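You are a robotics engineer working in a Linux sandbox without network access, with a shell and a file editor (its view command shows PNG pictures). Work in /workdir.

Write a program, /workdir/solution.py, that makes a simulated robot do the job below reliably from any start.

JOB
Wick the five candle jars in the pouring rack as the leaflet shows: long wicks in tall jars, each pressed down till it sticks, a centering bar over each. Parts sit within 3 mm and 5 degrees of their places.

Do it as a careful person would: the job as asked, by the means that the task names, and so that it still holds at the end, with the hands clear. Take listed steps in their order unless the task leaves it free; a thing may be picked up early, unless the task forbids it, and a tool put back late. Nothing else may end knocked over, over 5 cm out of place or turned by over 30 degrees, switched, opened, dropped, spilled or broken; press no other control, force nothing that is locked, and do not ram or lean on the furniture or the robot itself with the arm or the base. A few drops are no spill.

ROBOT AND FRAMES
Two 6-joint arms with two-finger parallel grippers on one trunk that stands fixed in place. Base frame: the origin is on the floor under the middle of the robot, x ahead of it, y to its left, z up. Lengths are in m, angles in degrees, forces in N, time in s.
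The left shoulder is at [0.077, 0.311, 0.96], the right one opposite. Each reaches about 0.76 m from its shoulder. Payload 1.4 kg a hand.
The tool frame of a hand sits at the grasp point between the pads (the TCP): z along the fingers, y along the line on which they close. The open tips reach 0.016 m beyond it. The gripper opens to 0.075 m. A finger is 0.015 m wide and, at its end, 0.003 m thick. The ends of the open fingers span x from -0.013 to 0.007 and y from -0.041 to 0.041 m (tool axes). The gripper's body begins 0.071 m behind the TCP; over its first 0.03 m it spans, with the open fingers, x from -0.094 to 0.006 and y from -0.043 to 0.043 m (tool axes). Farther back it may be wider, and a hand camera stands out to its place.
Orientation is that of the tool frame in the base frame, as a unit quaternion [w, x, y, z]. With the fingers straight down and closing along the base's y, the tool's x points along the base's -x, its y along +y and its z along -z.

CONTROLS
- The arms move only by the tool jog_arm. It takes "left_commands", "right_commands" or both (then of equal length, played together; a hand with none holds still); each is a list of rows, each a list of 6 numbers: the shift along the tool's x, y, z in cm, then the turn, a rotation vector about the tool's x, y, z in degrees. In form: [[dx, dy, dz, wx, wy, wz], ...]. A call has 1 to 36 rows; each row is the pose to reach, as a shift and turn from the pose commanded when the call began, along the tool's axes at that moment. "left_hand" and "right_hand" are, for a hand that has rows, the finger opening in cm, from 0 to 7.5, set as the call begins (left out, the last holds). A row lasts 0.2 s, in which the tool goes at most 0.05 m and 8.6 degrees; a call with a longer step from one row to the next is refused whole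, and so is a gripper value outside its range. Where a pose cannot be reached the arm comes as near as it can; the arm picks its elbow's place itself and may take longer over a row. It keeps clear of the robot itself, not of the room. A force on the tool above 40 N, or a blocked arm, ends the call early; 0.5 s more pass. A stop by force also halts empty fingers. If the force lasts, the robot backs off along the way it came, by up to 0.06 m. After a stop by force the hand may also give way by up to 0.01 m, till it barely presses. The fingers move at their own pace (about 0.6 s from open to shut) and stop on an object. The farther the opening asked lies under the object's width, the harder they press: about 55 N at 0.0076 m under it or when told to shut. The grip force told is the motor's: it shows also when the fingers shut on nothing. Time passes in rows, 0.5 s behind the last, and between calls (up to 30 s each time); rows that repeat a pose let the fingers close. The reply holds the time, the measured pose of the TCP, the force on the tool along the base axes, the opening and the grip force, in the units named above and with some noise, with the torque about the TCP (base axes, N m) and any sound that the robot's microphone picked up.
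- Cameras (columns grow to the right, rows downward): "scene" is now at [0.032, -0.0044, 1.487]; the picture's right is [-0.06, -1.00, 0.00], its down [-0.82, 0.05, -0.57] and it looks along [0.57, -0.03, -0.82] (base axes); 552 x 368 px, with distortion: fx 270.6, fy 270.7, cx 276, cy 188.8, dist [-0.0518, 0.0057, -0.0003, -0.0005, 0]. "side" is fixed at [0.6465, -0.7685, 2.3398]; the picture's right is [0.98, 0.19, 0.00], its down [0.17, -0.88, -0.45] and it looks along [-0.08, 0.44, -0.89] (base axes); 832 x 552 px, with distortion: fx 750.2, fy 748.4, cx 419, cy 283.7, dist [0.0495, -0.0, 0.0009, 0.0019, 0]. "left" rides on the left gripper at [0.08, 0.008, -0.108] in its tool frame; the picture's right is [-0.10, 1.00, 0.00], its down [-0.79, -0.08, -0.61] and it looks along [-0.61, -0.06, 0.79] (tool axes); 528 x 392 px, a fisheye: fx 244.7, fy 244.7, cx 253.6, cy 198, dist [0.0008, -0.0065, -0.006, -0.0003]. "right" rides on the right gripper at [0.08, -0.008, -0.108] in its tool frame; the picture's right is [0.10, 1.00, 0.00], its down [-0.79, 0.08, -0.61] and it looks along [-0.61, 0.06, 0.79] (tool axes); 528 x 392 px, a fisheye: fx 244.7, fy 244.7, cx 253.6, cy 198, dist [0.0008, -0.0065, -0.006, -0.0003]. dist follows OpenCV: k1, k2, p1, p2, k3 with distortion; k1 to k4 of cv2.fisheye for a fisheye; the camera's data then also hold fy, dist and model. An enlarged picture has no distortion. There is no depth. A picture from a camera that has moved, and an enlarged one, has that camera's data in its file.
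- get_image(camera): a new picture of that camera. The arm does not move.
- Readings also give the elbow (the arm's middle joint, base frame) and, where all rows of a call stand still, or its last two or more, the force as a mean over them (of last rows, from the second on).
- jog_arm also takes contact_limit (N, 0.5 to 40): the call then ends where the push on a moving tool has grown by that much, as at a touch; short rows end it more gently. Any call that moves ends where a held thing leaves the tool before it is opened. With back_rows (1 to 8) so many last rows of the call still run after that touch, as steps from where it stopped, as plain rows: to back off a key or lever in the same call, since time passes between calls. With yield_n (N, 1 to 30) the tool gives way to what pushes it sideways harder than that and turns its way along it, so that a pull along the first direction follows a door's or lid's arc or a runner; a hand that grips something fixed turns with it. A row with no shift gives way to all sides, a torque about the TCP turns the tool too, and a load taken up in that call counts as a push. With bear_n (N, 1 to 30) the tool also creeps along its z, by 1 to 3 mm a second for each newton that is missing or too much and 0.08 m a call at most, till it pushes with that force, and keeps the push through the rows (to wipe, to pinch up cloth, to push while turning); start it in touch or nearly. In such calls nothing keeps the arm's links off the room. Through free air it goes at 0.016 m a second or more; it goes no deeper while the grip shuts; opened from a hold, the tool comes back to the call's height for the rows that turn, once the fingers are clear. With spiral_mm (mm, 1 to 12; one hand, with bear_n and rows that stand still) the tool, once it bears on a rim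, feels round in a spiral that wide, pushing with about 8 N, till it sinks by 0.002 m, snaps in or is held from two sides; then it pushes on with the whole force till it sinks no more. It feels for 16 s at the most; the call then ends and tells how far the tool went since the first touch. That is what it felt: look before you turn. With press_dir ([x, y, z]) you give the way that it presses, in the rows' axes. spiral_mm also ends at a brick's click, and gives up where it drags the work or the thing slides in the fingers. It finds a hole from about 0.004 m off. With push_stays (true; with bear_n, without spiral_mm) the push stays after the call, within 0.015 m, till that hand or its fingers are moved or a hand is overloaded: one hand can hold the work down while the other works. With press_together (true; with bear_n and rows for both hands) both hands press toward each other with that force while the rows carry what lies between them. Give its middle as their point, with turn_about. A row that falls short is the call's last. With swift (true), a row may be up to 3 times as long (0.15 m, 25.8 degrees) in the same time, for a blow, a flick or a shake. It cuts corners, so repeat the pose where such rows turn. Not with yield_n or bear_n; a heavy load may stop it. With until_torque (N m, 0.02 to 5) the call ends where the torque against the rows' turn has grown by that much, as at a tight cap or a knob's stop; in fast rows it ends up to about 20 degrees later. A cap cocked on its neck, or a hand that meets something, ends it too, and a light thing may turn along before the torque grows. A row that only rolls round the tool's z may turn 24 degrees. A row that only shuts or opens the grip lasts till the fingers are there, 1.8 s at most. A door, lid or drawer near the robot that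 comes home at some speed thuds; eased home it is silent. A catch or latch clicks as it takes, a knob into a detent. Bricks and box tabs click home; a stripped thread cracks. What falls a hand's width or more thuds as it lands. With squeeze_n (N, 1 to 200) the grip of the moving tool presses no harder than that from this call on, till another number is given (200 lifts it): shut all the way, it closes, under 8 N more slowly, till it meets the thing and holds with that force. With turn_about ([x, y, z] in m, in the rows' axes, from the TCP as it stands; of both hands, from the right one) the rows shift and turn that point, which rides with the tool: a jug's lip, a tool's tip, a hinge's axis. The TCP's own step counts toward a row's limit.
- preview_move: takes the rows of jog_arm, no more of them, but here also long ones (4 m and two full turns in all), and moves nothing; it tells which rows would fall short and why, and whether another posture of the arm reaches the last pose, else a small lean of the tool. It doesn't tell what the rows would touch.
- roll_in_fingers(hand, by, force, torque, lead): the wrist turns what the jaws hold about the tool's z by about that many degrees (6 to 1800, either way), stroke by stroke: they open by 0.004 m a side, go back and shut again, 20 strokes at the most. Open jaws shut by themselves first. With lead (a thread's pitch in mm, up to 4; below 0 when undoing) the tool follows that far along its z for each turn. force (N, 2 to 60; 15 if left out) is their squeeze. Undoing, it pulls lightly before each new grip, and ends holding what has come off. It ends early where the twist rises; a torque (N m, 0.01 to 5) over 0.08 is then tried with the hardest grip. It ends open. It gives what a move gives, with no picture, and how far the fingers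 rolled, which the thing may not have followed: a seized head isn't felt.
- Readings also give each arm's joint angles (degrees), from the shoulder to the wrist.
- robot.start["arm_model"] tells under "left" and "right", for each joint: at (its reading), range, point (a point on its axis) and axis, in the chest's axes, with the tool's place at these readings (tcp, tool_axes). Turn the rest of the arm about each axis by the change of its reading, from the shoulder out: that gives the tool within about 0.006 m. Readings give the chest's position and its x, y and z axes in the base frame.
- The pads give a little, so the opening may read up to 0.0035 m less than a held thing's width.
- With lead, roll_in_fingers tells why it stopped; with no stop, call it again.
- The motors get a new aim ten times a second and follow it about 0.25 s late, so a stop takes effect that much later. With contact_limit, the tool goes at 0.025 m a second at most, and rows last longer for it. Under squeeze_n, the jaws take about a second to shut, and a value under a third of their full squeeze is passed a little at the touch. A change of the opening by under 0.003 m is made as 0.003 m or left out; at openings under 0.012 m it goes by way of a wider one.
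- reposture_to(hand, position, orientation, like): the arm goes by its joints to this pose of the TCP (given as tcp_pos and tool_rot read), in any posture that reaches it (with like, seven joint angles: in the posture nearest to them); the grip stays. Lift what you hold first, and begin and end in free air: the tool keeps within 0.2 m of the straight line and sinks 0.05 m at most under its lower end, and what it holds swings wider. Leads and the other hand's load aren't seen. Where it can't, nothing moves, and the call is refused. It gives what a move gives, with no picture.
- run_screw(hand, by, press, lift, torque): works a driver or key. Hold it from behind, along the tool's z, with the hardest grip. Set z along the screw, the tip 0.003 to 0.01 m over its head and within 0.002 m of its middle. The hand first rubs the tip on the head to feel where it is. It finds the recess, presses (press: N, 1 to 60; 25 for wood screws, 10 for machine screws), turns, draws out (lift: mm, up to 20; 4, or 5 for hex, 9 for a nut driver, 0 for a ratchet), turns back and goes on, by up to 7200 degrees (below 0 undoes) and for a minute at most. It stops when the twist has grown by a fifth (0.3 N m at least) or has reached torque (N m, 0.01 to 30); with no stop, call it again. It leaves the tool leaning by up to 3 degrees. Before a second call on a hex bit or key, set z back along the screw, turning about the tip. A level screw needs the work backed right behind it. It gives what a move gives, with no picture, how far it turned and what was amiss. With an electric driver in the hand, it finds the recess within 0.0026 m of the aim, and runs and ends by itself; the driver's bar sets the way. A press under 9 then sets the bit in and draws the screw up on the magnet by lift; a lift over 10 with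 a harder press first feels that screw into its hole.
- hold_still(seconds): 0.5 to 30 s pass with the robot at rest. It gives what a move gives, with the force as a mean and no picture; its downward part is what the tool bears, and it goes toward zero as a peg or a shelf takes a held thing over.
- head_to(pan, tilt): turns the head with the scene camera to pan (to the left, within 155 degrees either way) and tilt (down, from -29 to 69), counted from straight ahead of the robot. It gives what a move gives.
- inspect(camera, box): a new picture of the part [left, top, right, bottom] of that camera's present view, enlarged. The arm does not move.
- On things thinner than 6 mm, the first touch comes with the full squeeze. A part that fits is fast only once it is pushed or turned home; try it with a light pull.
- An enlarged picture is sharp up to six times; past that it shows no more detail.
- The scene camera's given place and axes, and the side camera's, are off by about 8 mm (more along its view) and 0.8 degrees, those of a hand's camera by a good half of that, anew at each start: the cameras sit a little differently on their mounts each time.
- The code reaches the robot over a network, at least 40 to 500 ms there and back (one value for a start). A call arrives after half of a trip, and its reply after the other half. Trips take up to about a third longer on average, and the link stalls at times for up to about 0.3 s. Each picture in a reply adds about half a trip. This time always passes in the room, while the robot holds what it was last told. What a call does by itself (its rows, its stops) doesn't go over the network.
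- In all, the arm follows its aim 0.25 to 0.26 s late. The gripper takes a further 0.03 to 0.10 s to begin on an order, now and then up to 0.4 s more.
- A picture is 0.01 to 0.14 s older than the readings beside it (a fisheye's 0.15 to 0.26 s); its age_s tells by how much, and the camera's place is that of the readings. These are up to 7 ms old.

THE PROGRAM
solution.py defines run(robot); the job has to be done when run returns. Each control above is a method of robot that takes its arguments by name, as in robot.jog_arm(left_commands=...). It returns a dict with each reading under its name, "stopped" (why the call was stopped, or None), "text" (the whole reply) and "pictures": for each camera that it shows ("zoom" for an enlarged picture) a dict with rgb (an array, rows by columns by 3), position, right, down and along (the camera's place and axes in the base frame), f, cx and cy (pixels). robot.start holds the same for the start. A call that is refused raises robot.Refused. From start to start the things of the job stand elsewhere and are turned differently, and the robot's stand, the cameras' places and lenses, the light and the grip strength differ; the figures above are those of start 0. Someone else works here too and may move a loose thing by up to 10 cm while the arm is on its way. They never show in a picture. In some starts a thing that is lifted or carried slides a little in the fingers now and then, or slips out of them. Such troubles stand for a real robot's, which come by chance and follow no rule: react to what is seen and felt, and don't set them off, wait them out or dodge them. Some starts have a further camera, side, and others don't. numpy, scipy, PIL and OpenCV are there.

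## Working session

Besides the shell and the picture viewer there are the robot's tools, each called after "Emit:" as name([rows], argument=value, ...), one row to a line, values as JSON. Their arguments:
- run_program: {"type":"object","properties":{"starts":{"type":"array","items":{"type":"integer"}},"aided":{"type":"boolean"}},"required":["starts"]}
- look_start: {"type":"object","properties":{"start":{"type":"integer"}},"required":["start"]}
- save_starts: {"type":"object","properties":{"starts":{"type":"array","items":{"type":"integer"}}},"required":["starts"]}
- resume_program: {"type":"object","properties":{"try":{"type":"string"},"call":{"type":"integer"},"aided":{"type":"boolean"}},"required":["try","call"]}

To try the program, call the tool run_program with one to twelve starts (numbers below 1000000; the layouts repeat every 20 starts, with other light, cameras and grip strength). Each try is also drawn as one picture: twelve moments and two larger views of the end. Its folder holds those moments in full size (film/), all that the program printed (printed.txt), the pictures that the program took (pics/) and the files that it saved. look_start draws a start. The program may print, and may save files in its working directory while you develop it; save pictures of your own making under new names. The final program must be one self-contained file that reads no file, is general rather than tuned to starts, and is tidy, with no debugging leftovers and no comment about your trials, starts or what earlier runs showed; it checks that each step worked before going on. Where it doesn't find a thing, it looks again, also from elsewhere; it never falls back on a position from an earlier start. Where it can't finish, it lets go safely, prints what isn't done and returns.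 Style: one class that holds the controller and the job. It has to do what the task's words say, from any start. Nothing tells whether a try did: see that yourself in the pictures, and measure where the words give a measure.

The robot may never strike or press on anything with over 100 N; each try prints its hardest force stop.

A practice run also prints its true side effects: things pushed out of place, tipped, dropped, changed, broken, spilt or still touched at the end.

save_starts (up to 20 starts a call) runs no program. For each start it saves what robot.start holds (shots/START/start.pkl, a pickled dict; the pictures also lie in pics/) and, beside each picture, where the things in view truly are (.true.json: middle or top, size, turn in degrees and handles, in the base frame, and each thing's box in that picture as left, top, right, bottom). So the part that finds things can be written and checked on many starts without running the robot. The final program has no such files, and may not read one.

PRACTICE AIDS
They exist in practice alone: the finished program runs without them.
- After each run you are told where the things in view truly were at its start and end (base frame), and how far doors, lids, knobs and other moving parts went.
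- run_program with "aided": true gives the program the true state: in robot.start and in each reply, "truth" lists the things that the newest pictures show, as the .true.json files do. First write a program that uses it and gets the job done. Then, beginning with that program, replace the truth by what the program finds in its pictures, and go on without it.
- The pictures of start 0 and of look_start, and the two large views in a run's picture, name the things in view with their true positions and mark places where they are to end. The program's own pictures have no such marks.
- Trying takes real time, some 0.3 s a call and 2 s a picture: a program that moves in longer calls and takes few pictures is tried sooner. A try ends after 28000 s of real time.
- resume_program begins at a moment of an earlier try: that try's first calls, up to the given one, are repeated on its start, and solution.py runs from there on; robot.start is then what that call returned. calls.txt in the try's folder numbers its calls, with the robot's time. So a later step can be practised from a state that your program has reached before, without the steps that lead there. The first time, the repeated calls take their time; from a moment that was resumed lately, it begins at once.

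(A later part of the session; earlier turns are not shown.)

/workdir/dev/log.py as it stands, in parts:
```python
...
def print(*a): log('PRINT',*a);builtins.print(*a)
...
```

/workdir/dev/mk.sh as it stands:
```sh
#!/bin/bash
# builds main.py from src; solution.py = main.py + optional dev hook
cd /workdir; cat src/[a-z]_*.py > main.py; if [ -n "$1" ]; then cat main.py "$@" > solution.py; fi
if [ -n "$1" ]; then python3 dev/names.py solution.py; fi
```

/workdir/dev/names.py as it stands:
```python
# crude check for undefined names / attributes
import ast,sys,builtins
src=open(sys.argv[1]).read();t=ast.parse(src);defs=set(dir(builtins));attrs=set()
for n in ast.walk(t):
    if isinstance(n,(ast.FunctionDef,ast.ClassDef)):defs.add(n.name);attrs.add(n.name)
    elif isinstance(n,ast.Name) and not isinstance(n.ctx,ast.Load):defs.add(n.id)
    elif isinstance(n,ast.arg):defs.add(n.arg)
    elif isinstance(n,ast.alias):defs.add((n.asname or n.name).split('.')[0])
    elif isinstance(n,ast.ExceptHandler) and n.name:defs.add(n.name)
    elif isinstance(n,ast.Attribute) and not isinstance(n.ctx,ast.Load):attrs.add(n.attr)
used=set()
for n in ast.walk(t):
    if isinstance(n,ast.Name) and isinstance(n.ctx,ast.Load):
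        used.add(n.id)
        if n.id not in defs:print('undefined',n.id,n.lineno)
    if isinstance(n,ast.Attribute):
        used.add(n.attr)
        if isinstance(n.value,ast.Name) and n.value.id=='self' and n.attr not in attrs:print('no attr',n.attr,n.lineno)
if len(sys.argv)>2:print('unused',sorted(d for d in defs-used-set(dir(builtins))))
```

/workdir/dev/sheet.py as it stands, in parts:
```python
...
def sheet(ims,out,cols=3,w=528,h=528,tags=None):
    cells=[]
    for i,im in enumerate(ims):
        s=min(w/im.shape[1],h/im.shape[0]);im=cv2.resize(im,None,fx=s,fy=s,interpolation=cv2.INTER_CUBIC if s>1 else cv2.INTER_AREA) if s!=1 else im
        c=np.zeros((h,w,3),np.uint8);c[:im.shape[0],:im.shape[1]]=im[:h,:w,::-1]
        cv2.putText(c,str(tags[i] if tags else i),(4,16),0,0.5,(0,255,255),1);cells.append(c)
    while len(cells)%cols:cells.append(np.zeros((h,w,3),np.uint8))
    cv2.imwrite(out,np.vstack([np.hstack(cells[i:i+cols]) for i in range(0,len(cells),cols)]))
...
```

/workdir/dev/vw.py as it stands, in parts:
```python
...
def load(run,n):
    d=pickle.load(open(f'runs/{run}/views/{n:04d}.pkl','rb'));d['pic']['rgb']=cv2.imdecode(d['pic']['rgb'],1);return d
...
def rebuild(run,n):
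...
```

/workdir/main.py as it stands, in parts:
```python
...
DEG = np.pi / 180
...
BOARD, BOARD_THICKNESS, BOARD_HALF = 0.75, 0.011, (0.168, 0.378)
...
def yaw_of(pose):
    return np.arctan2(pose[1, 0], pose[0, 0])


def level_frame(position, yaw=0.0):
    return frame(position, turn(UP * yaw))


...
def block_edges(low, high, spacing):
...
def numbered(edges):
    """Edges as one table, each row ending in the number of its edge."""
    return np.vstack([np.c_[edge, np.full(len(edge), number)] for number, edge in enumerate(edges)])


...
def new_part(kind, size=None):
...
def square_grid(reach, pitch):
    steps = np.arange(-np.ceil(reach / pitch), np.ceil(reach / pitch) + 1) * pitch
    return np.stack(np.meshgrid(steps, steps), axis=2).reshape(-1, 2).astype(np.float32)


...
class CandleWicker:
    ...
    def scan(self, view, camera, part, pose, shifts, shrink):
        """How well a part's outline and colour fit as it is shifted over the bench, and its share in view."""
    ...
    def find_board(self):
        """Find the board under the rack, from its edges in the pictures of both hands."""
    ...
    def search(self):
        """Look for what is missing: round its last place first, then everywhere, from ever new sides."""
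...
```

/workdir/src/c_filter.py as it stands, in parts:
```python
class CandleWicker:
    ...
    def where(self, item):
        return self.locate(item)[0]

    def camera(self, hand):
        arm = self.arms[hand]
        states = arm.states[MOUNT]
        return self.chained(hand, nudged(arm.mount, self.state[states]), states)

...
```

```bash
cd /workdir && export OMP_NUM_THREADS=1 && cat > dev/t40.py <<'E'
import sys,re,glob,os;sys.path[:0]=['dev','.']
from vw import *
def cases():
    out=[]
    for d in sorted(glob.glob('runs/01[6-9]_*')+glob.glob('runs/02*_*')):
        run=d[5:];t=open(d+'/out.txt').read()
        m=re.search(r'  FIND_BOARD.*?-> find_board (\w+)([^\n]*)',t,re.S)
        if not m:continue
        ns=[int(n) for n in re.findall(r'    view (\d+) ',m.group(0))]
        if all(os.path.exists(f'{d}/views/{n:04d}.pkl') for n in ns):out.append((int(run.split('start')[1])%20,run,ns,m.group(2)))
    return sorted(out)
def setup(run,ns):
    vs=[];cams={}
    for n in ns:
        w,v,d=rebuild(run,n);vs.append(v);cams[v.hand]=w.camera(v.hand)
    w.board=None
    it=iter(vs);byhand={v.hand:v for v in vs}
    w.look_over=lambda hand,*a:byhand.get(hand)
    w.camera=lambda hand:cams[hand]
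    return w,vs
if __name__=='__main__':
    k,N=int(sys.argv[1]),int(sys.argv[2]);res={}
    for i,(lay,run,ns,old) in enumerate(cases()):
        if i%N!=k:continue
        w,vs=setup(run,ns);t=time.time();ok=w.find_board()
        B=w.where(w.board) if ok else np.eye(4);R=w.where(w.rack);res[run]=B
        print(lay,run,ns,ok,np.round((B[:2,3]-R[:2,3])*1000),round(yaw_of(B)/DEG,1),'old',old,f'{time.time()-t:.1f}s',flush=True)
    pickle.dump(res,open(f'dev/board_{sys.argv[3]}_{k}.pkl','wb'))
E
bash dev/mk.sh; (python dev/t40.py 0 2 old > /tmp/b0.txt 2>&1 & python dev/t40.py 1 2 old > /tmp/b1.txt 2>&1; wait); cat /tmp/b0.txt /tmp/b1.txt | sort -n | cut -c1-120
```

```text
0 017_start20 [19, 20] True [-70.  38.] -0.5 old  (484.9 -33.8 750.0) t0.0 y-0.5 1.8s
0 019_start400 [19, 20] True [-70.  38.] -0.5 old  (480.6 -36.3 750.0) t0.0 y-0.5 2.3s
1 016_start1 [19, 20] True [-58.  -2.] -1.0 old  (489.4 -90.6 750.0) t0.0 y-1.0 2.0s
1 017_start41 [19, 20] True [-58.   2.] -0.5 old  (489.2 -87.6 750.0) t0.0 y-0.5 3.9s
1 018_start101 [19, 20] True [-60.   0.] -1.0 old  (488.0 -87.5 750.0) t0.0 y-1.0 1.9s
1 019_start561 [19, 20] True [-62.   4.] 0.0 old  (485.1 -84.3 750.0) t0.0 y0.0 3.8s
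1 020_start861 [19, 20] True [-58.   0.] -1.5 old  (489.7 -88.9 750.0) t0.0 y-1.5 3.1s
2 016_start2 [19, 20] True [-64.   2.] 1.5 old  (426.1 -75.5 750.0) t0.0 y1.5 2.5s
2 018_start122 [19, 20] True [-64.   4.] 1.0 old  (426.0 -73.3 750.0) t0.0 y1.0 2.1s
2 020_start642 [19, 20] True [-60.   6.] 0.0 old  (425.9 -75.5 750.0) t0.0 y0.5 2.2s
2 021_start1062 [19, 20] True [-60.   4.] 0.5 old  (429.0 -72.8 750.0) t0.0 y0.5 2.1s
2 021_start642 [19, 20] True [-60.   4.] 0.0 old  (430.1 -75.5 750.0) t0.0 y0.0 1.9s
3 016_start3 [19, 20] True [-98.  32.] 0.5 old  (436.5 71.0 750.0) t0.0 y0.5 1.9s
3 018_start143 [19, 20] True [-98.  30.] 0.5 old  (435.0 69.6 750.0) t0.0 y0.5 1.8s
3 020_start663 [19, 20] True [-98.  32.] 0.5 old  (435.4 69.0 750.0) t0.0 y0.5 1.9s
3 021_start943 [19, 20] True [-98.  32.] 0.5 old  (436.4 70.8 750.0) t0.0 y0.5 1.8s
4 017_start64 [19, 20] True [-62.  -2.] 1.5 old  (429.9 70.8 750.0) t0.0 y1.5 1.8s
4 018_start164 [19, 20] True [-60.   2.] 1.5 old  (432.1 75.4 750.0) t0.0 y1.5 1.8s
4 020_start684 [19, 20] True [-64.  -6.] 1.5 old  (428.3 66.7 750.0) t0.0 y1.5 1.8s
4 021_start964 [19, 20] True [-58.   0.] 1.0 old  (434.2 73.7 750.0) t0.0 y1.0 2.6s
5 016_start5 [19, 20] True [-60.   0.] -0.5 old  (531.1 66.2 750.0) t0.0 y-0.5 2.2s
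5 017_start25 [19, 20] True [-60.  -2.] -0.5 old  (532.5 63.3 750.0) t0.0 y-0.5 3.6s
5 018_start185 [19, 20] True [-62.   0.] 0.0 old  (529.3 67.3 750.0) t0.0 y0.0 1.9s
5 020_start705 [19, 20] True [-62.   2.] 0.0 old  (529.4 68.6 750.0) t0.0 y0.0 2.8s
5 021_start905 [19, 20] True [-62.   2.] 0.5 old  (529.6 69.4 750.0) t0.0 y0.5 3.5s
6 016_start6 [19, 20] True [-122.    0.] 0.0 old  (483.9 19.3 750.0) t0.0 y0.0 1.8s
6 018_start206 [19, 20] True [-120.   -4.] 0.5 old  (486.7 17.4 750.0) t0.0 y0.5 2.2s
6 020_start726 [19, 20] True [-120.   -6.] 0.0 old  (486.0 15.7 750.0) t0.0 y0.0 1.9s
7 016_start7 [19, 20] True [-88.  30.] 0.5 old  (489.7 -70.9 750.0) t0.0 y0.5 3.0s
7 017_start27 [19, 20] True [-90.  34.] 1.0 old  (487.0 -67.9 750.0) t0.0 y1.0 3.3s
7 018_start227 [19, 20] True [-90.  32.] 0.5 old  (488.4 -70.6 750.0) t0.0 y0.5 2.1s
7 019_start587 [19, 20] True [-90.  32.] 0.5 old  (488.2 -70.3 750.0) t0.0 y0.5 1.9s
7 020_start827 [19, 20] True [-90.  32.] 1.0 old  (487.7 -70.5 750.0) t0.0 y1.0 2.5s
8 016_start8 [19, 20] True [-60.  -2.] 0.0 old  (527.0 13.3 750.0) t0.0 y0.0 2.3s
8 018_start248 [19, 20] True [-62.  -8.] -0.5 old  (527.2 6.8 750.0) t0.0 y-0.5 2.1s
8 019_start608 [19, 20] True [-62.  -4.] 0.0 old  (526.5 10.8 750.0) t0.0 y0.0 2.5s
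8 020_start848 [19, 20] True [-60.  -2.] -0.5 old  (527.5 14.0 750.0) t0.0 y-0.5 1.7s
8 021_start1048 [19, 20] True [-60. 112.] 0.5 old  (528.2 127.3 750.0) t0.0 y0.5 2.4s
9 016_start9 [19, 20] True [-60.   0.] 0.0 old  (378.2 24.0 750.0) t0.0 y0.0 2.2s
9 018_start269 [19, 20] True [-58.   0.] 0.5 old  (379.3 24.6 750.0) t0.0 y0.5 3.7s
9 019_start629 [19, 20] True [-60.   0.] 0.5 old  (377.6 24.3 750.0) t0.0 y0.5 3.5s
10 016_start10 [19, 20] True [-58.   2.] -0.5 old  (380.0 -28.1 750.0) t0.0 y-0.5 4.1s
10 017_start50 [19, 20] True [-58.  -2.] -0.5 old  (379.2 -31.2 750.0) t0.0 y-0.5 3.0s
10 018_start290 [19, 20] True [-58.   0.] -0.5 old  (379.9 -29.9 750.0) t0.0 y-0.5 3.2s
10 020_start750 [19, 20] True [-60.   4.] 0.5 old  (377.2 -25.5 750.0) t0.0 y0.5 3.4s
10 021_start1010 [19, 20] True [-58.   2.] -1.0 old  (379.7 -27.3 750.0) t0.0 y-1.0 2.2s
11 019_start411 [19, 20] True [-104.    0.] 0.5 old  (372.4 24.7 750.0) t0.0 y0.5 2.1s
11 021_start971 [19, 20] True [-104.   -2.] 0.5 old  (370.9 21.0 750.0) t0.0 y0.5 3.0s
12 017_start92 [19, 20] True [-120.   38.] 0.0 old  (384.8 17.6 750.0) t0.0 y0.0 2.9s
12 019_start432 [19, 20] True [-120.   38.] 0.0 old  (384.7 17.9 750.0) t0.0 y0.0 3.4s
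12 020_start812 [19, 20] True [-120.   38.] 0.0 old  (384.7 18.7 750.0) t0.0 y0.0 2.7s
13 016_start13 [19, 20] True [-58.  -2.] 0.5 old  (369.6 17.8 750.0) t0.0 y0.5 3.0s
13 017_start33 [19, 20] True [-58.   0.] 0.0 old  (370.8 18.3 750.0) t0.0 y0.0 3.6s
13 019_start453 [19, 20] True [-60.   0.] 0.0 old  (368.6 18.3 750.0) t0.0 y0.0 2.7s
13 021_start1033 [19, 20] True [-58.   0.] 0.5 old  (370.4 18.5 750.0) t0.0 y0.5 2.7s
14 016_start14 [19, 20] True [-78.  20.] 0.0 old  (443.5 17.6 750.0) t0.0 y-1.0 2.1s
14 019_start474 [19, 20] True [-74.  20.] -0.5 old  (448.2 17.8 750.0) t0.0 y-0.5 2.2s
14 021_start994 [19, 20] True [-76.  20.] -0.5 old  (446.7 17.2 750.0) t0.0 y-0.5 3.1s
15 016_start15 [19, 20] True [-56.   4.] -0.5 old  (395.9 -75.8 750.0) t0.0 y-0.5 2.0s
15 019_start495 [19, 20] True [-60.   6.] 0.5 old  (391.7 -74.5 750.0) t0.0 y0.5 2.5s
16 017_start76 [19, 20] True [-58.   2.] 0.0 old  (526.5 15.8 750.0) t0.0 y0.5 2.0s
16 018_start316 [19, 20] True [-60.   4.] 0.5 old  (525.5 24.5 750.0) t0.0 y0.5 2.3s
16 020_start776 [19, 20] True [-58.   8.] 0.0 old  (527.3 28.0 750.0) t0.0 y0.0 2.3s
16 021_start936 [19, 20] True [-58.  -2.] 0.5 old  (527.4 21.2 750.0) t0.0 y0.0 2.9s
17 017_start17 [19, 20] True [-56.  -6.] 0.0 old  (392.2 -138.3 750.0) t0.0 y0.0 2.1s
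17 019_start517 [19, 20] True [-60. -12.] 0.0 old  (388.9 -144.3 750.0) t0.0 y0.0 2.1s
18 017_start18 [19, 20] True [-62.  -6.] 1.0 old  (466.3 -79.1 750.0) t0.0 y1.0 2.2s
18 019_start538 [19, 20] True [-60.  -6.] 1.0 old  (468.9 -78.6 750.0) t0.0 y1.0 2.0s
18 021_start918 [19, 20] True [-60.  -8.] 1.0 old  (469.6 -80.3 750.0) t0.0 y1.0 2.7s
19 017_start19 [19, 20] True [-90.  16.] -0.5 old  (435.3 -81.7 750.0) t0.0 y-0.5 2.3s
19 018_start339 [19, 20] True [-90.  20.] 0.5 old  (433.6 -76.6 750.0) t0.0 y0.5 2.2s
19 020_start799 [19, 20] True [-88.  14.] 0.0 old  (436.4 -83.5 750.0) t0.0 y0.0 2.9s
```

```bash
cd /workdir && export OMP_NUM_THREADS=1 && grep -n "^def block_edges" -A22 src/a_head.py; grep -n "^def line_edge" -A12 src/a_head.py; grep -n "^def numbered" -A6 src/a_head.py;  grep -n "^def outline(" -A16 src/a_head.py; grep -n "block_edges" src/*.py
```

```text
315:def block_edges(low, high, spacing):
316-    low, high, axes, edges = np.array(low), np.array(high), np.eye(3), []
317-    for a, b, c in ((0, 1, 2), (1, 2, 0), (2, 0, 1)):
318-        for i, j in itertools.product((0, 1), repeat=2):
319-            start = low + (high - low) * (axes[b] * i + axes[c] * j)
320-            length = high[a] - low[a]
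321-            edges.append(line_edge(start, start + axes[a] * length, max(2, round(length / spacing)),
322-                                   faces=(axes[b] * (2 * i - 1), axes[c] * (2 * j - 1))))
323-    return edges
324-
325-
326-def rack_edges():
327-    edges = block_edges((-RACK_HALF[0], -RACK_HALF[1], 0), (*RACK_HALF, RACK_PLATE), 0.012)
328-    edges = [edge for edge in edges if edge[0, 2] > RACK_PLATE - 1e-6]
329-    for seat in map(ring_seat, range(5)):
330-        edges += [circle_edge(RING_OUTER - RING_BEVEL, RING_TOP - RING_BEVEL, 44, -RING_BEVEL, middle=seat),
331-                  circle_edge(RING_MOUTH, RING_TOP, 24, middle=seat),
332-                  circle_edge(RING_INNER, RING_INNER_TOP, 44, outward=-1, upward=1, middle=seat),
333-                  circle_edge(RING_INNER, RACK_PLATE, 24, outward=-1, upward=-0.25, middle=seat)]
334-    return edges
335-
336-
337-def board_edges():
305:def line_edge(start, end, count, rounding=0.0, faces=((0, 0, 0), (0, 0, 0))):
306-    start, end = np.array(start, float), np.array(end, float)
307-    points = start + np.outer((np.arange(count) + 0.5) / count, end - start)
308-    return np.c_[points, np.tile(np.r_[unit(end - start), rounding, faces[0], faces[1]], (count, 1))]
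309-
310-
311-def rod_edges(radius, low, high, count):
312-    return [line_edge(UP * low, UP * high, count, side * radius) for side in (-1, 1)]
313-
314-
315-def block_edges(low, high, spacing):
316-    low, high, axes, edges = np.array(low), np.array(high), np.eye(3), []
317-    for a, b, c in ((0, 1, 2), (1, 2, 0), (2, 0, 1)):
374:def numbered(edges):
375-    """Edges as one table, each row ending in the number of its edge."""
376-    return np.vstack([np.c_[edge, np.full(len(edge), number)] for number, edge in enumerate(edges)])
377-
378-
379-RING_ZONE = circle_edge(RING_OUTER + 0.012, 0, 12)[:, :3]
380-
392:def outline(edges, eye):
393-    """Where the edges are seen from `eye`, and which of them face it."""
394-    middle, tangent, rounding = edges[:, :3], edges[:, 3:6], edges[:, 6:7]
395-    sight = middle - eye
396-    facing = np.minimum((sight * edges[:, 7:10]).sum(1), (sight * edges[:, 10:13]).sum(1)) <= 0
397-    across = sight - tangent * (sight * tangent).sum(1, keepdims=True)
398-    sine = np.minimum(np.abs(rounding) / np.linalg.norm(across, axis=1, keepdims=True), 0.99)
399-    across = unit(across)
400-    points = (middle + rounding * np.sqrt(1 - sine ** 2) * np.cross(tangent, across)
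401-              - np.abs(rounding) * sine * across)
402-    return points, facing
403-
404-
405-def surface_points(kind, height):
406-    """Points on a part's surface, for keeping clear of it."""
407-    if kind == "jar":
408-        rings = [circle_edge(JAR_RADIUS, z, 24) for z in np.linspace(0, height, 6)]
src/a_head.py:315:def block_edges(low, high, spacing):
src/a_head.py:327:    edges = block_edges((-RACK_HALF[0], -RACK_HALF[1], 0), (*RACK_HALF, RACK_PLATE), 0.012)
src/a_head.py:338:    return block_edges(BOARD_BODY[0].min(0), BOARD_BODY[0].max(0), 0.006)
src/a_head.py:363:    edges = block_edges(np.array([-length, -width, BAR_UNDERSIDE]) + BAR_BEVEL,
src/a_head.py:366:        sides = block_edges((low, -width, cut), (high, width, BAR_UNDERSIDE), 0.0018)
src/a_head.py:367:        sole = block_edges((low + cut, cut - width, 0), (high - cut, width - cut, cut), 0.0025)
src/a_head.py:412:        rings = block_edges((-BAR_HALF[0], -BAR_HALF[1], 0), (*BAR_HALF, BAR_TOP), 0.008)
src/a_head.py:417:        rings += block_edges((-RACK_HALF[0], -RACK_HALF[1], 0), (*RACK_HALF, RACK_PLATE), 0.015)
```

```bash
cd /workdir && export OMP_NUM_THREADS=1 && cat > dev/t41.py <<'E'
import sys;sys.path[:0]=['dev','.']
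from t40 import *
def variant(name):
    b=new_part('board');L,W=BOARD_HALF
    if 's' in name:b.swatch=np.array([(x*L,y*W,0) for x in np.linspace(-.85,.85,6) for y in(-.94,.94)])
    if 'e' in name:
        E=block_edges((-1,-1,-0.01),(1,1,0),2/80);E=[e for e in E if e[0,5]==0]
        for e in E:e[:,:3]*=[L,W,1.1]
        b.edges=numbered(E)
    return b
V={n:variant(n) for n in('o','s','e','se')}
k,N=int(sys.argv[1]),int(sys.argv[2]);res={}
for i,(lay,run,ns,old) in enumerate(cases()):
    if i%N!=k:continue
    w,vs=setup(run,ns);views=[(v,w.camera(v.hand)[0]) for v in vs]
    middle=np.array([*w.where(w.rack)[:2,3],BOARD])-[.06,0,0];shifts=square_grid(.02,.002);line=f'{lay} {run:14s}'
    for n,b in V.items():
        rows=[]
        for shift,yaw in itertools.product(square_grid(.12,.04),np.arange(-3,3.1,.5)*DEG):
            pose=level_frame(middle+[*shift,0],yaw)
            sc=sum(np.multiply(*w.scan(v,c,b,pose,shifts,2)) for v,c in views)
            rows.append(np.c_[sc,shifts+shift-[.06,0],np.full(len(sc),yaw/DEG)])
        R=np.vstack(rows);best=R[R[:,0].argmax()];far=R[np.abs(R[:,1:3]-best[1:3]).max(1)>.025];sec=far[far[:,0].argmax()]
        line+=f' | {n} {best[1]*1000:4.0f} {best[2]*1000:4.0f} {best[3]:4.1f} {best[0]:.2f} r{sec[0]/best[0]:.2f}'
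    print(line,flush=True)
E
(python dev/t41.py 0 2 > /tmp/b0.txt 2>&1 & python dev/t41.py 1 2 > /tmp/b1.txt 2>&1; wait); cat /tmp/b0.txt /tmp/b1.txt | sort -n | cut -c1-170
```

```text
0 017_start20    | o  -70   38 -0.5 0.71 r0.90 | s  -70   38 -0.5 0.82 r0.73 | e  -70   38 -0.5 0.69 r0.77 | se  -70   34 -0.5 0.82 r0.72
0 019_start400   | o  -70   38 -0.5 0.96 r0.80 | s  -70   38 -0.5 1.02 r0.74 | e  -66   38 -1.0 0.94 r0.71 | se  -70   40 -0.5 0.99 r0.71
1 016_start1     | o  -58   -2 -1.0 1.09 r0.87 | s  -58    2 -0.5 1.36 r0.67 | e  -56    4 -0.5 1.01 r0.72 | se  -58    2 -0.5 1.28 r0.66
1 017_start41    | o  -58    2 -0.5 1.12 r0.88 | s  -58    2 -0.5 1.30 r0.68 | e  -58    2 -1.0 1.02 r0.74 | se  -58    2 -1.0 1.18 r0.74
1 018_start101   | o  -60    0 -1.0 1.20 r0.87 | s  -60    2 -1.0 1.43 r0.75 | e  -62    0 -0.5 1.14 r0.78 | se  -62    0 -0.5 1.34 r0.78
1 019_start561   | o  -62    4  0.0 0.99 r0.90 | s  -60    2 -0.5 1.25 r0.81 | e  -62    0 -0.5 0.91 r0.84 | se  -58    2 -1.0 1.17 r0.82
1 020_start861   | o  -58    0 -1.5 1.12 r0.86 | s  -60    2 -1.5 1.32 r0.70 | e  -58    0 -1.0 1.06 r0.73 | se  -58    2 -1.0 1.24 r0.70
2 016_start2     | o  -64    2  1.5 0.97 r0.94 | s  -64    2  1.5 1.05 r0.99 | e  -62    2  1.0 0.95 r0.88 | se  -64    4  1.5 1.00 r0.97
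2 018_start122   | o  -64    4  1.0 1.02 r0.90 | s  -98   10 -1.5 1.06 r0.97 | e  -62    4  1.0 0.99 r0.85 | se  -62    4  1.0 0.99 r0.99
2 020_start642   | o  -60    6  0.0 0.99 r0.97 | s  -98    0 -1.5 1.08 r0.98 | e  -64    2  1.0 0.99 r0.89 | se  -64    2  1.0 1.03 r0.98
2 021_start1062  | o  -60    4  0.5 1.02 r0.93 | s  -60    0  0.0 1.10 r0.99 | e  -60    4  1.0 0.98 r0.90 | se  -58    2  0.0 1.05 r0.96
2 021_start642   | o  -60    4  0.0 1.01 r0.92 | s  -62    4  1.0 1.08 r1.00 | e  -66    2  0.5 0.99 r0.89 | se  -62    4  1.0 1.05 r0.98
3 016_start3     | o  -98   32  0.5 1.01 r0.80 | s  -98   32  0.5 0.94 r0.73 | e -100   30  0.5 0.98 r0.71 | se -100   30  0.5 0.92 r0.69
3 018_start143   | o  -98   30  0.5 0.78 r0.80 | s  -98   24  1.0 0.73 r0.76 | e  -98   30  0.5 0.79 r0.66 | se  -98   26  1.0 0.70 r0.74
3 020_start663   | o  -98   32  0.5 0.90 r0.82 | s -100   32  1.0 0.86 r0.66 | e -100   30  0.5 0.89 r0.74 | se -102   32  1.5 0.83 r0.68
3 021_start943   | o  -98   32  0.5 0.73 r0.87 | s  -98   28  1.0 0.76 r0.76 | e  -98   30  1.0 0.72 r0.77 | se  -98   32  1.0 0.72 r0.78
4 017_start64    | o  -62   -2  1.5 1.03 r0.93 | s  -60    0  0.5 1.20 r0.92 | e  -62   -2  1.5 1.02 r0.89 | se  -60    0  0.5 1.23 r0.88
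4 018_start164   | o  -60    2  1.5 1.01 r0.95 | s  -58   -2  1.0 1.22 r0.91 | e  -62    2  1.0 1.04 r0.90 | se  -58   -2  1.0 1.22 r0.89
4 020_start684   | o  -64   -6  1.5 0.96 r0.98 | s  -58   -2  1.0 1.12 r0.96 | e  -64   -4  1.5 0.97 r0.92 | se  -58   -4  1.0 1.14 r0.92
4 021_start964   | o  -58    0  1.0 0.95 r0.95 | s  -60   -8  0.5 1.13 r0.91 | e  -60    0  0.5 0.99 r0.88 | se  -58    0  0.5 1.17 r0.85
5 016_start5     | o  -60    0 -0.5 1.04 r0.86 | s  -60    2  0.0 1.21 r0.85 | e  -62    2  0.0 1.08 r0.85 | se  -58    2  0.0 1.26 r0.81
5 017_start25    | o  -60   -2 -0.5 0.71 r0.91 | s  -60    0 -1.0 0.77 r0.98 | e  -62   -2  0.0 0.72 r0.87 | se  -58    0 -0.5 0.78 r0.89
5 018_start185   | o  -62    0  0.0 1.05 r0.86 | s  -58    0  0.0 1.22 r0.79 | e  -62    0  0.0 1.12 r0.78 | se  -58    0  0.0 1.26 r0.80
5 020_start705   | o  -62    2  0.0 1.07 r0.82 | s  -60    2  0.5 1.18 r0.80 | e  -62    2  0.0 1.10 r0.81 | se  -60    2  0.5 1.24 r0.82
5 021_start905   | o  -62    2  0.5 1.02 r0.83 | s  -60   -2  0.5 1.15 r0.84 | e  -60    2  0.0 1.07 r0.79 | se  -60    2  0.5 1.22 r0.79
6 016_start6     | o -122    0  0.0 0.87 r0.78 | s -122    0 -0.5 0.83 r0.71 | e -122    0  0.0 0.86 r0.70 | se -120    0  0.0 0.87 r0.69
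6 018_start206   | o -120   -4  0.5 0.78 r0.78 | s -122    0  0.0 0.76 r0.65 | e -122   -4  0.5 0.76 r0.73 | se -120    0  0.5 0.76 r0.73
6 020_start726   | o -120   -6  0.0 0.86 r0.75 | s -120   -6  0.5 0.82 r0.69 | e -120   -6  0.0 0.81 r0.69 | se -120    0  0.0 0.77 r0.74
7 016_start7     | o  -88   30  0.5 0.92 r0.84 | s  -88   34  1.5 0.97 r0.71 | e  -88   30  0.5 0.85 r0.83 | se  -88   32  1.5 0.90 r0.66
7 017_start27    | o  -90   34  1.0 1.18 r0.78 | s  -88   34  1.5 1.26 r0.65 | e  -88   34  1.0 1.16 r0.69 | se  -88   34  1.0 1.24 r0.65
7 018_start227   | o  -90   32  0.5 0.96 r0.90 | s  -90   34  1.5 1.02 r0.74 | e  -90   32  0.5 0.89 r0.92 | se  -88   30  0.5 0.92 r0.73
7 019_start587   | o  -90   32  0.5 0.99 r0.82 | s  -90   32  1.0 1.02 r0.68 | e  -90   28  0.5 0.90 r0.80 | se  -90   32  1.0 0.96 r0.63
7 020_start827   | o  -90   32  1.0 1.20 r0.80 | s  -88   34  1.0 1.30 r0.60 | e  -88   32  0.5 1.18 r0.68 | se  -88   34  1.0 1.27 r0.63
8 016_start8     | o  -60   -2  0.0 0.85 r0.89 | s  -60   -2  0.0 0.95 r0.76 | e  -60   -2  0.5 0.77 r0.91 | se  -60    2  0.0 0.88 r0.77
8 018_start248   | o  -62   -8 -0.5 0.83 r0.94 | s  -60   -2  0.0 0.90 r0.77 | e  -64   -4 -0.5 0.77 r0.93 | se  -60    2  0.0 0.85 r0.76
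8 019_start608   | o  -62   -4  0.0 0.82 r0.85 | s  -62   -4  0.0 0.82 r0.79 | e  -62   -4  0.0 0.75 r0.85 | se  -58   -4 -0.5 0.78 r0.79
8 020_start848   | o  -60   -2 -0.5 0.80 r0.96 | s  -60    2  0.0 0.91 r0.77 | e  -60   -4  0.0 0.77 r0.91 | se  -60    0  0.0 0.89 r0.72
8 021_start1048  | o  -60  112  0.5 0.79 r0.97 | s  -60   -2  0.0 0.92 r0.78 | e  -58  106  0.0 0.71 r1.00 | se  -60    2  0.0 0.90 r0.75
9 016_start9     | o  -60    0  0.0 0.88 r0.97 | s  -60    0  0.0 0.99 r0.91 | e  -56    0  0.5 0.90 r0.93 | se  -56    0  0.5 1.00 r0.87
9 018_start269   | o  -58    0  0.5 0.87 r0.95 | s  -58    0  0.5 0.97 r0.92 | e  -64    0  0.5 0.91 r0.87 | se  -56    0  0.5 0.99 r0.85
9 019_start629   | o  -60    0  0.5 0.94 r0.95 | s  -60    0  0.5 0.98 r0.91 | e  -58    0  0.0 0.95 r0.91 | se  -58    0  0.0 0.98 r0.87
10 016_start10    | o  -58    2 -0.5 0.99 r0.80 | s  -58    2  0.0 1.11 r0.83 | e  -58    2 -0.5 0.96 r0.80 | se  -58    2  0.0 1.06 r0.79
10 017_start50    | o  -58   -2 -0.5 0.90 r0.79 | s  -58    2 -0.5 0.99 r0.89 | e  -58    2 -0.5 0.87 r0.78 | se  -58    2 -0.5 0.97 r0.83
10 018_start290   | o  -58    0 -0.5 0.94 r0.90 | s  -58    2 -0.5 1.15 r0.86 | e  -58    0 -0.5 0.89 r0.85 | se  -60    2 -0.5 1.10 r0.81
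10 020_start750   | o  -60    4  0.5 0.86 r0.85 | s  -58    2  0.0 1.01 r0.81 | e  -56    2  0.0 0.83 r0.81 | se  -58    2 -0.5 0.99 r0.77
10 021_start1010  | o  -58    2 -1.0 0.93 r0.90 | s  -58    2 -1.0 1.00 r0.84 | e  -62    0  0.5 0.90 r0.88 | se  -58    2 -0.5 0.95 r0.85
11 019_start411   | o -104    0  0.5 0.82 r0.87 | s -104    0  0.5 0.92 r0.71 | e -104    0  0.5 0.81 r0.84 | se -104    0  0.5 0.91 r0.69
11 021_start971   | o -104   -2  0.5 0.84 r0.83 | s -104    0  0.5 0.95 r0.67 | e -104   -2  0.5 0.84 r0.80 | se -104   -2  0.5 0.92 r0.73
12 017_start92    | o -120   38  0.0 0.65 r0.79 | s -120   38  0.0 0.65 r0.75 | e -120   38  0.0 0.63 r0.75 | se -120   34  0.0 0.64 r0.79
12 019_start432   | o -120   38  0.0 0.95 r0.72 | s -120   38  0.0 1.01 r0.63 | e -120   38  0.0 0.94 r0.69 | se -120   38  0.0 1.00 r0.69
12 020_start812   | o -120   38  0.0 0.94 r0.75 | s -120   38  0.0 0.96 r0.66 | e -120   40  0.0 0.93 r0.66 | se -120   38  0.5 0.96 r0.70
13 016_start13    | o  -58   -2  0.5 0.83 r0.96 | s  -58    0  0.5 0.89 r0.87 | e  -58    0  0.0 0.80 r0.87 | se  -58    0  0.5 0.82 r0.83
13 017_start33    | o  -58    0  0.0 0.92 r0.88 | s  -58    0  0.0 0.99 r0.82 | e  -60    2 -0.5 0.88 r0.86 | se  -56    0  0.0 0.94 r0.81
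13 019_start453   | o  -60    0  0.0 0.85 r0.90 | s  -58    0  0.0 0.85 r0.86 | e  -58    0  0.0 0.83 r0.84 | se  -56    0  0.0 0.84 r0.81
13 021_start1033  | o  -58    0  0.5 0.87 r0.86 | s  -58    0  0.0 0.86 r0.85 | e  -58    0  0.0 0.84 r0.83 | se  -58    0  0.0 0.85 r0.79
14 016_start14    | o  -78   20  0.0 0.79 r0.92 | s  -78   18 -0.5 0.85 r0.94 | e  -74   20  0.0 0.81 r0.83 | se  -74   20  0.0 0.91 r0.83
14 019_start474   | o  -74   20 -0.5 0.72 r0.83 | s  -74   18 -0.5 0.74 r0.66 | e  -74   20 -0.5 0.71 r0.71 | se  -74   18 -0.5 0.71 r0.67
14 021_start994   | o  -76   20 -0.5 0.77 r0.91 | s  -74   20  0.0 0.82 r0.89 | e  -78   18 -1.5 0.78 r0.86 | se  -74   20  0.0 0.82 r0.83
15 016_start15    | o  -56    4 -0.5 0.88 r0.86 | s  -58    8  0.0 0.87 r0.88 | e  -56    4 -0.5 0.84 r0.81 | se  -56    2  0.0 0.89 r0.81
15 019_start495   | o  -60    6  0.5 0.79 r0.86 | s  -60    2  0.0 0.82 r0.80 | e  -60    6  0.5 0.72 r0.78 | se  -56    2 -0.5 0.81 r0.77
16 017_start76    | o  -58    2  0.0 1.10 r0.95 | s  -58    2  0.0 1.31 r0.71 | e  -60    2  0.0 1.08 r0.78 | se  -58    2  0.5 1.29 r0.72
16 018_start316   | o  -60    4  0.5 1.16 r0.92 | s  -58    2  0.5 1.34 r0.71 | e  -60    4  0.5 1.14 r0.77 | se  -60    2  0.0 1.34 r0.72
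16 020_start776   | o  -58    8  0.0 1.14 r0.93 | s  -60    2  0.5 1.29 r0.74 | e  -58    2  0.0 1.12 r0.73 | se  -58    2  0.0 1.30 r0.72
16 021_start936   | o  -58   -2  0.5 1.15 r0.88 | s  -60    2 -0.5 1.33 r0.73 | e  -58    2  0.0 1.12 r0.78 | se  -58    2  0.0 1.29 r0.74
17 017_start17    | o  -56   -6  0.0 1.20 r0.89 | s  -56    0 -0.5 1.43 r0.79 | e  -58   -8 -1.0 1.10 r0.82 | se  -56    0 -0.5 1.40 r0.74
17 019_start517   | o  -60  -12  0.0 1.07 r0.92 | s  -56   -8 -0.5 1.28 r0.81 | e  -58  -12 -0.5 0.97 r0.83 | se  -56    0 -0.5 1.18 r0.79
18 017_start18    | o  -62   -6  1.0 0.90 r0.88 | s  -60   -2  1.0 0.98 r0.75 | e  -62   -6  1.0 0.81 r0.82 | se  -60   -2  1.0 0.91 r0.74
18 019_start538   | o  -60   -6  1.0 0.90 r0.86 | s  -58   -2  0.5 0.96 r0.78 | e  -58   -6  0.5 0.85 r0.82 | se  -58    0  0.5 0.91 r0.80
18 021_start918   | o  -60   -8  1.0 0.88 r0.85 | s  -60   -2  1.0 0.88 r0.84 | e  -60   -2  1.0 0.84 r0.79 | se  -60   -2  1.0 0.85 r0.80
19 017_start19    | o  -90   16 -0.5 0.88 r0.85 | s  -88   16  0.0 0.99 r0.68 | e  -90   16 -0.5 0.86 r0.70 | se  -90   16  0.0 0.95 r0.70
19 018_start339   | o  -90   20  0.5 0.86 r0.87 | s  -88   16  0.5 0.97 r0.66 | e  -90   18  0.5 0.83 r0.73 | se  -88   20  0.5 0.91 r0.68
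19 020_start799   | o  -88   14  0.0 0.81 r0.88 | s  -88   16 -0.5 0.91 r0.64 | e  -88   14  0.0 0.78 r0.78 | se  -88   16  0.0 0.88 r0.65
```

```bash
cd /workdir && export OMP_NUM_THREADS=1 && cat > /tmp/s.py <<'E'
import sys;sys.path[:0]=['dev','.']
from t40 import *
ims=[]
for run in('020_start642','020_start684','019_start629','017_start25','016_start13','016_start14'):
    for n in(19,20):
        im=load(run,n)['pic']['rgb'].copy();cv2.putText(im,run,(5,20),0,.6,(255,255,0),2);ims.append(im)
sheet(ims,'v/a.png',4,440,440)
E
python /tmp/s.py
```

```text
(no output)
```

View /workdir/v/a.png

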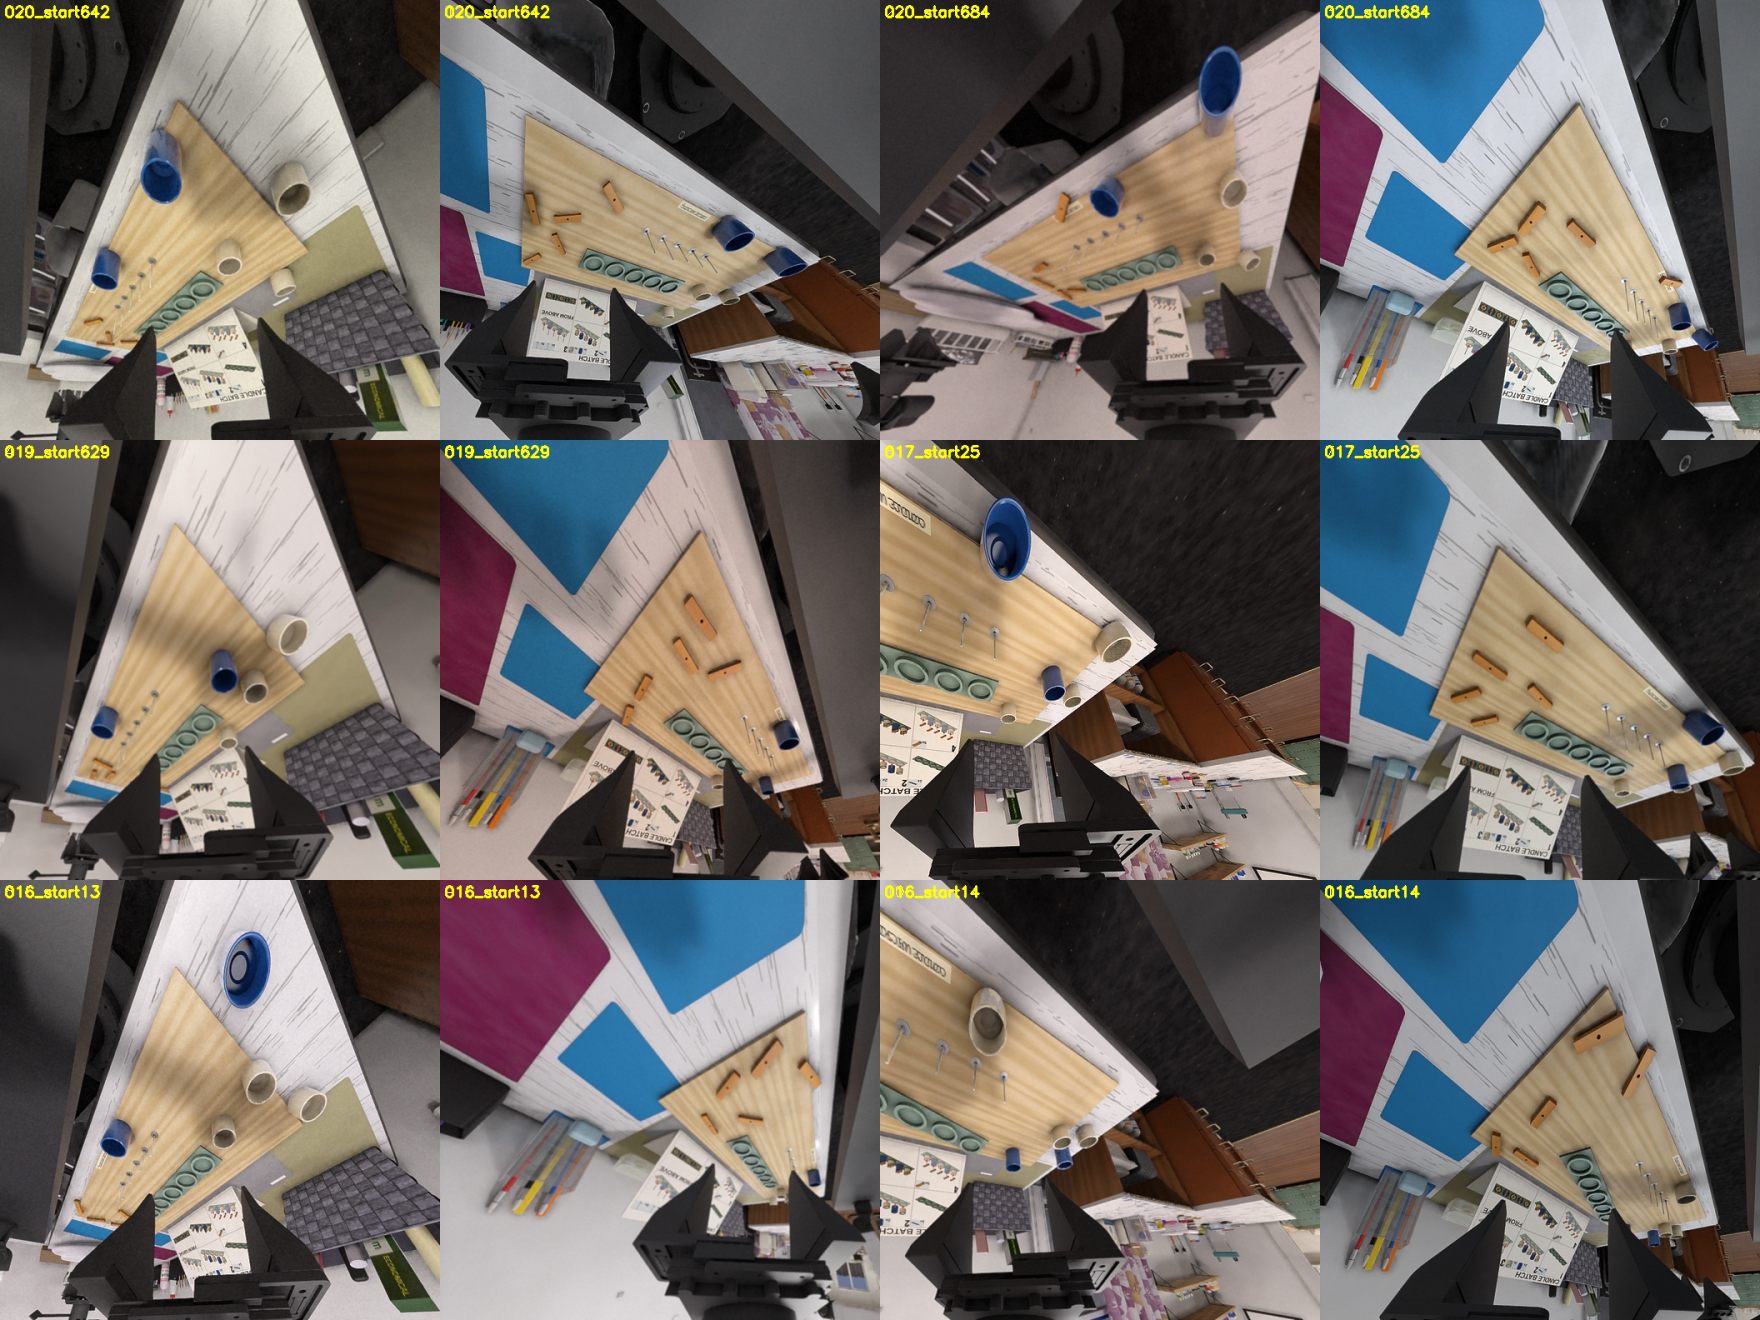

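```bash
cd /workdir && ls -la v/a.png
```

```text
-rw-r--r-- 1 agent agent 3589440 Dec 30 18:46 v/a.png
```

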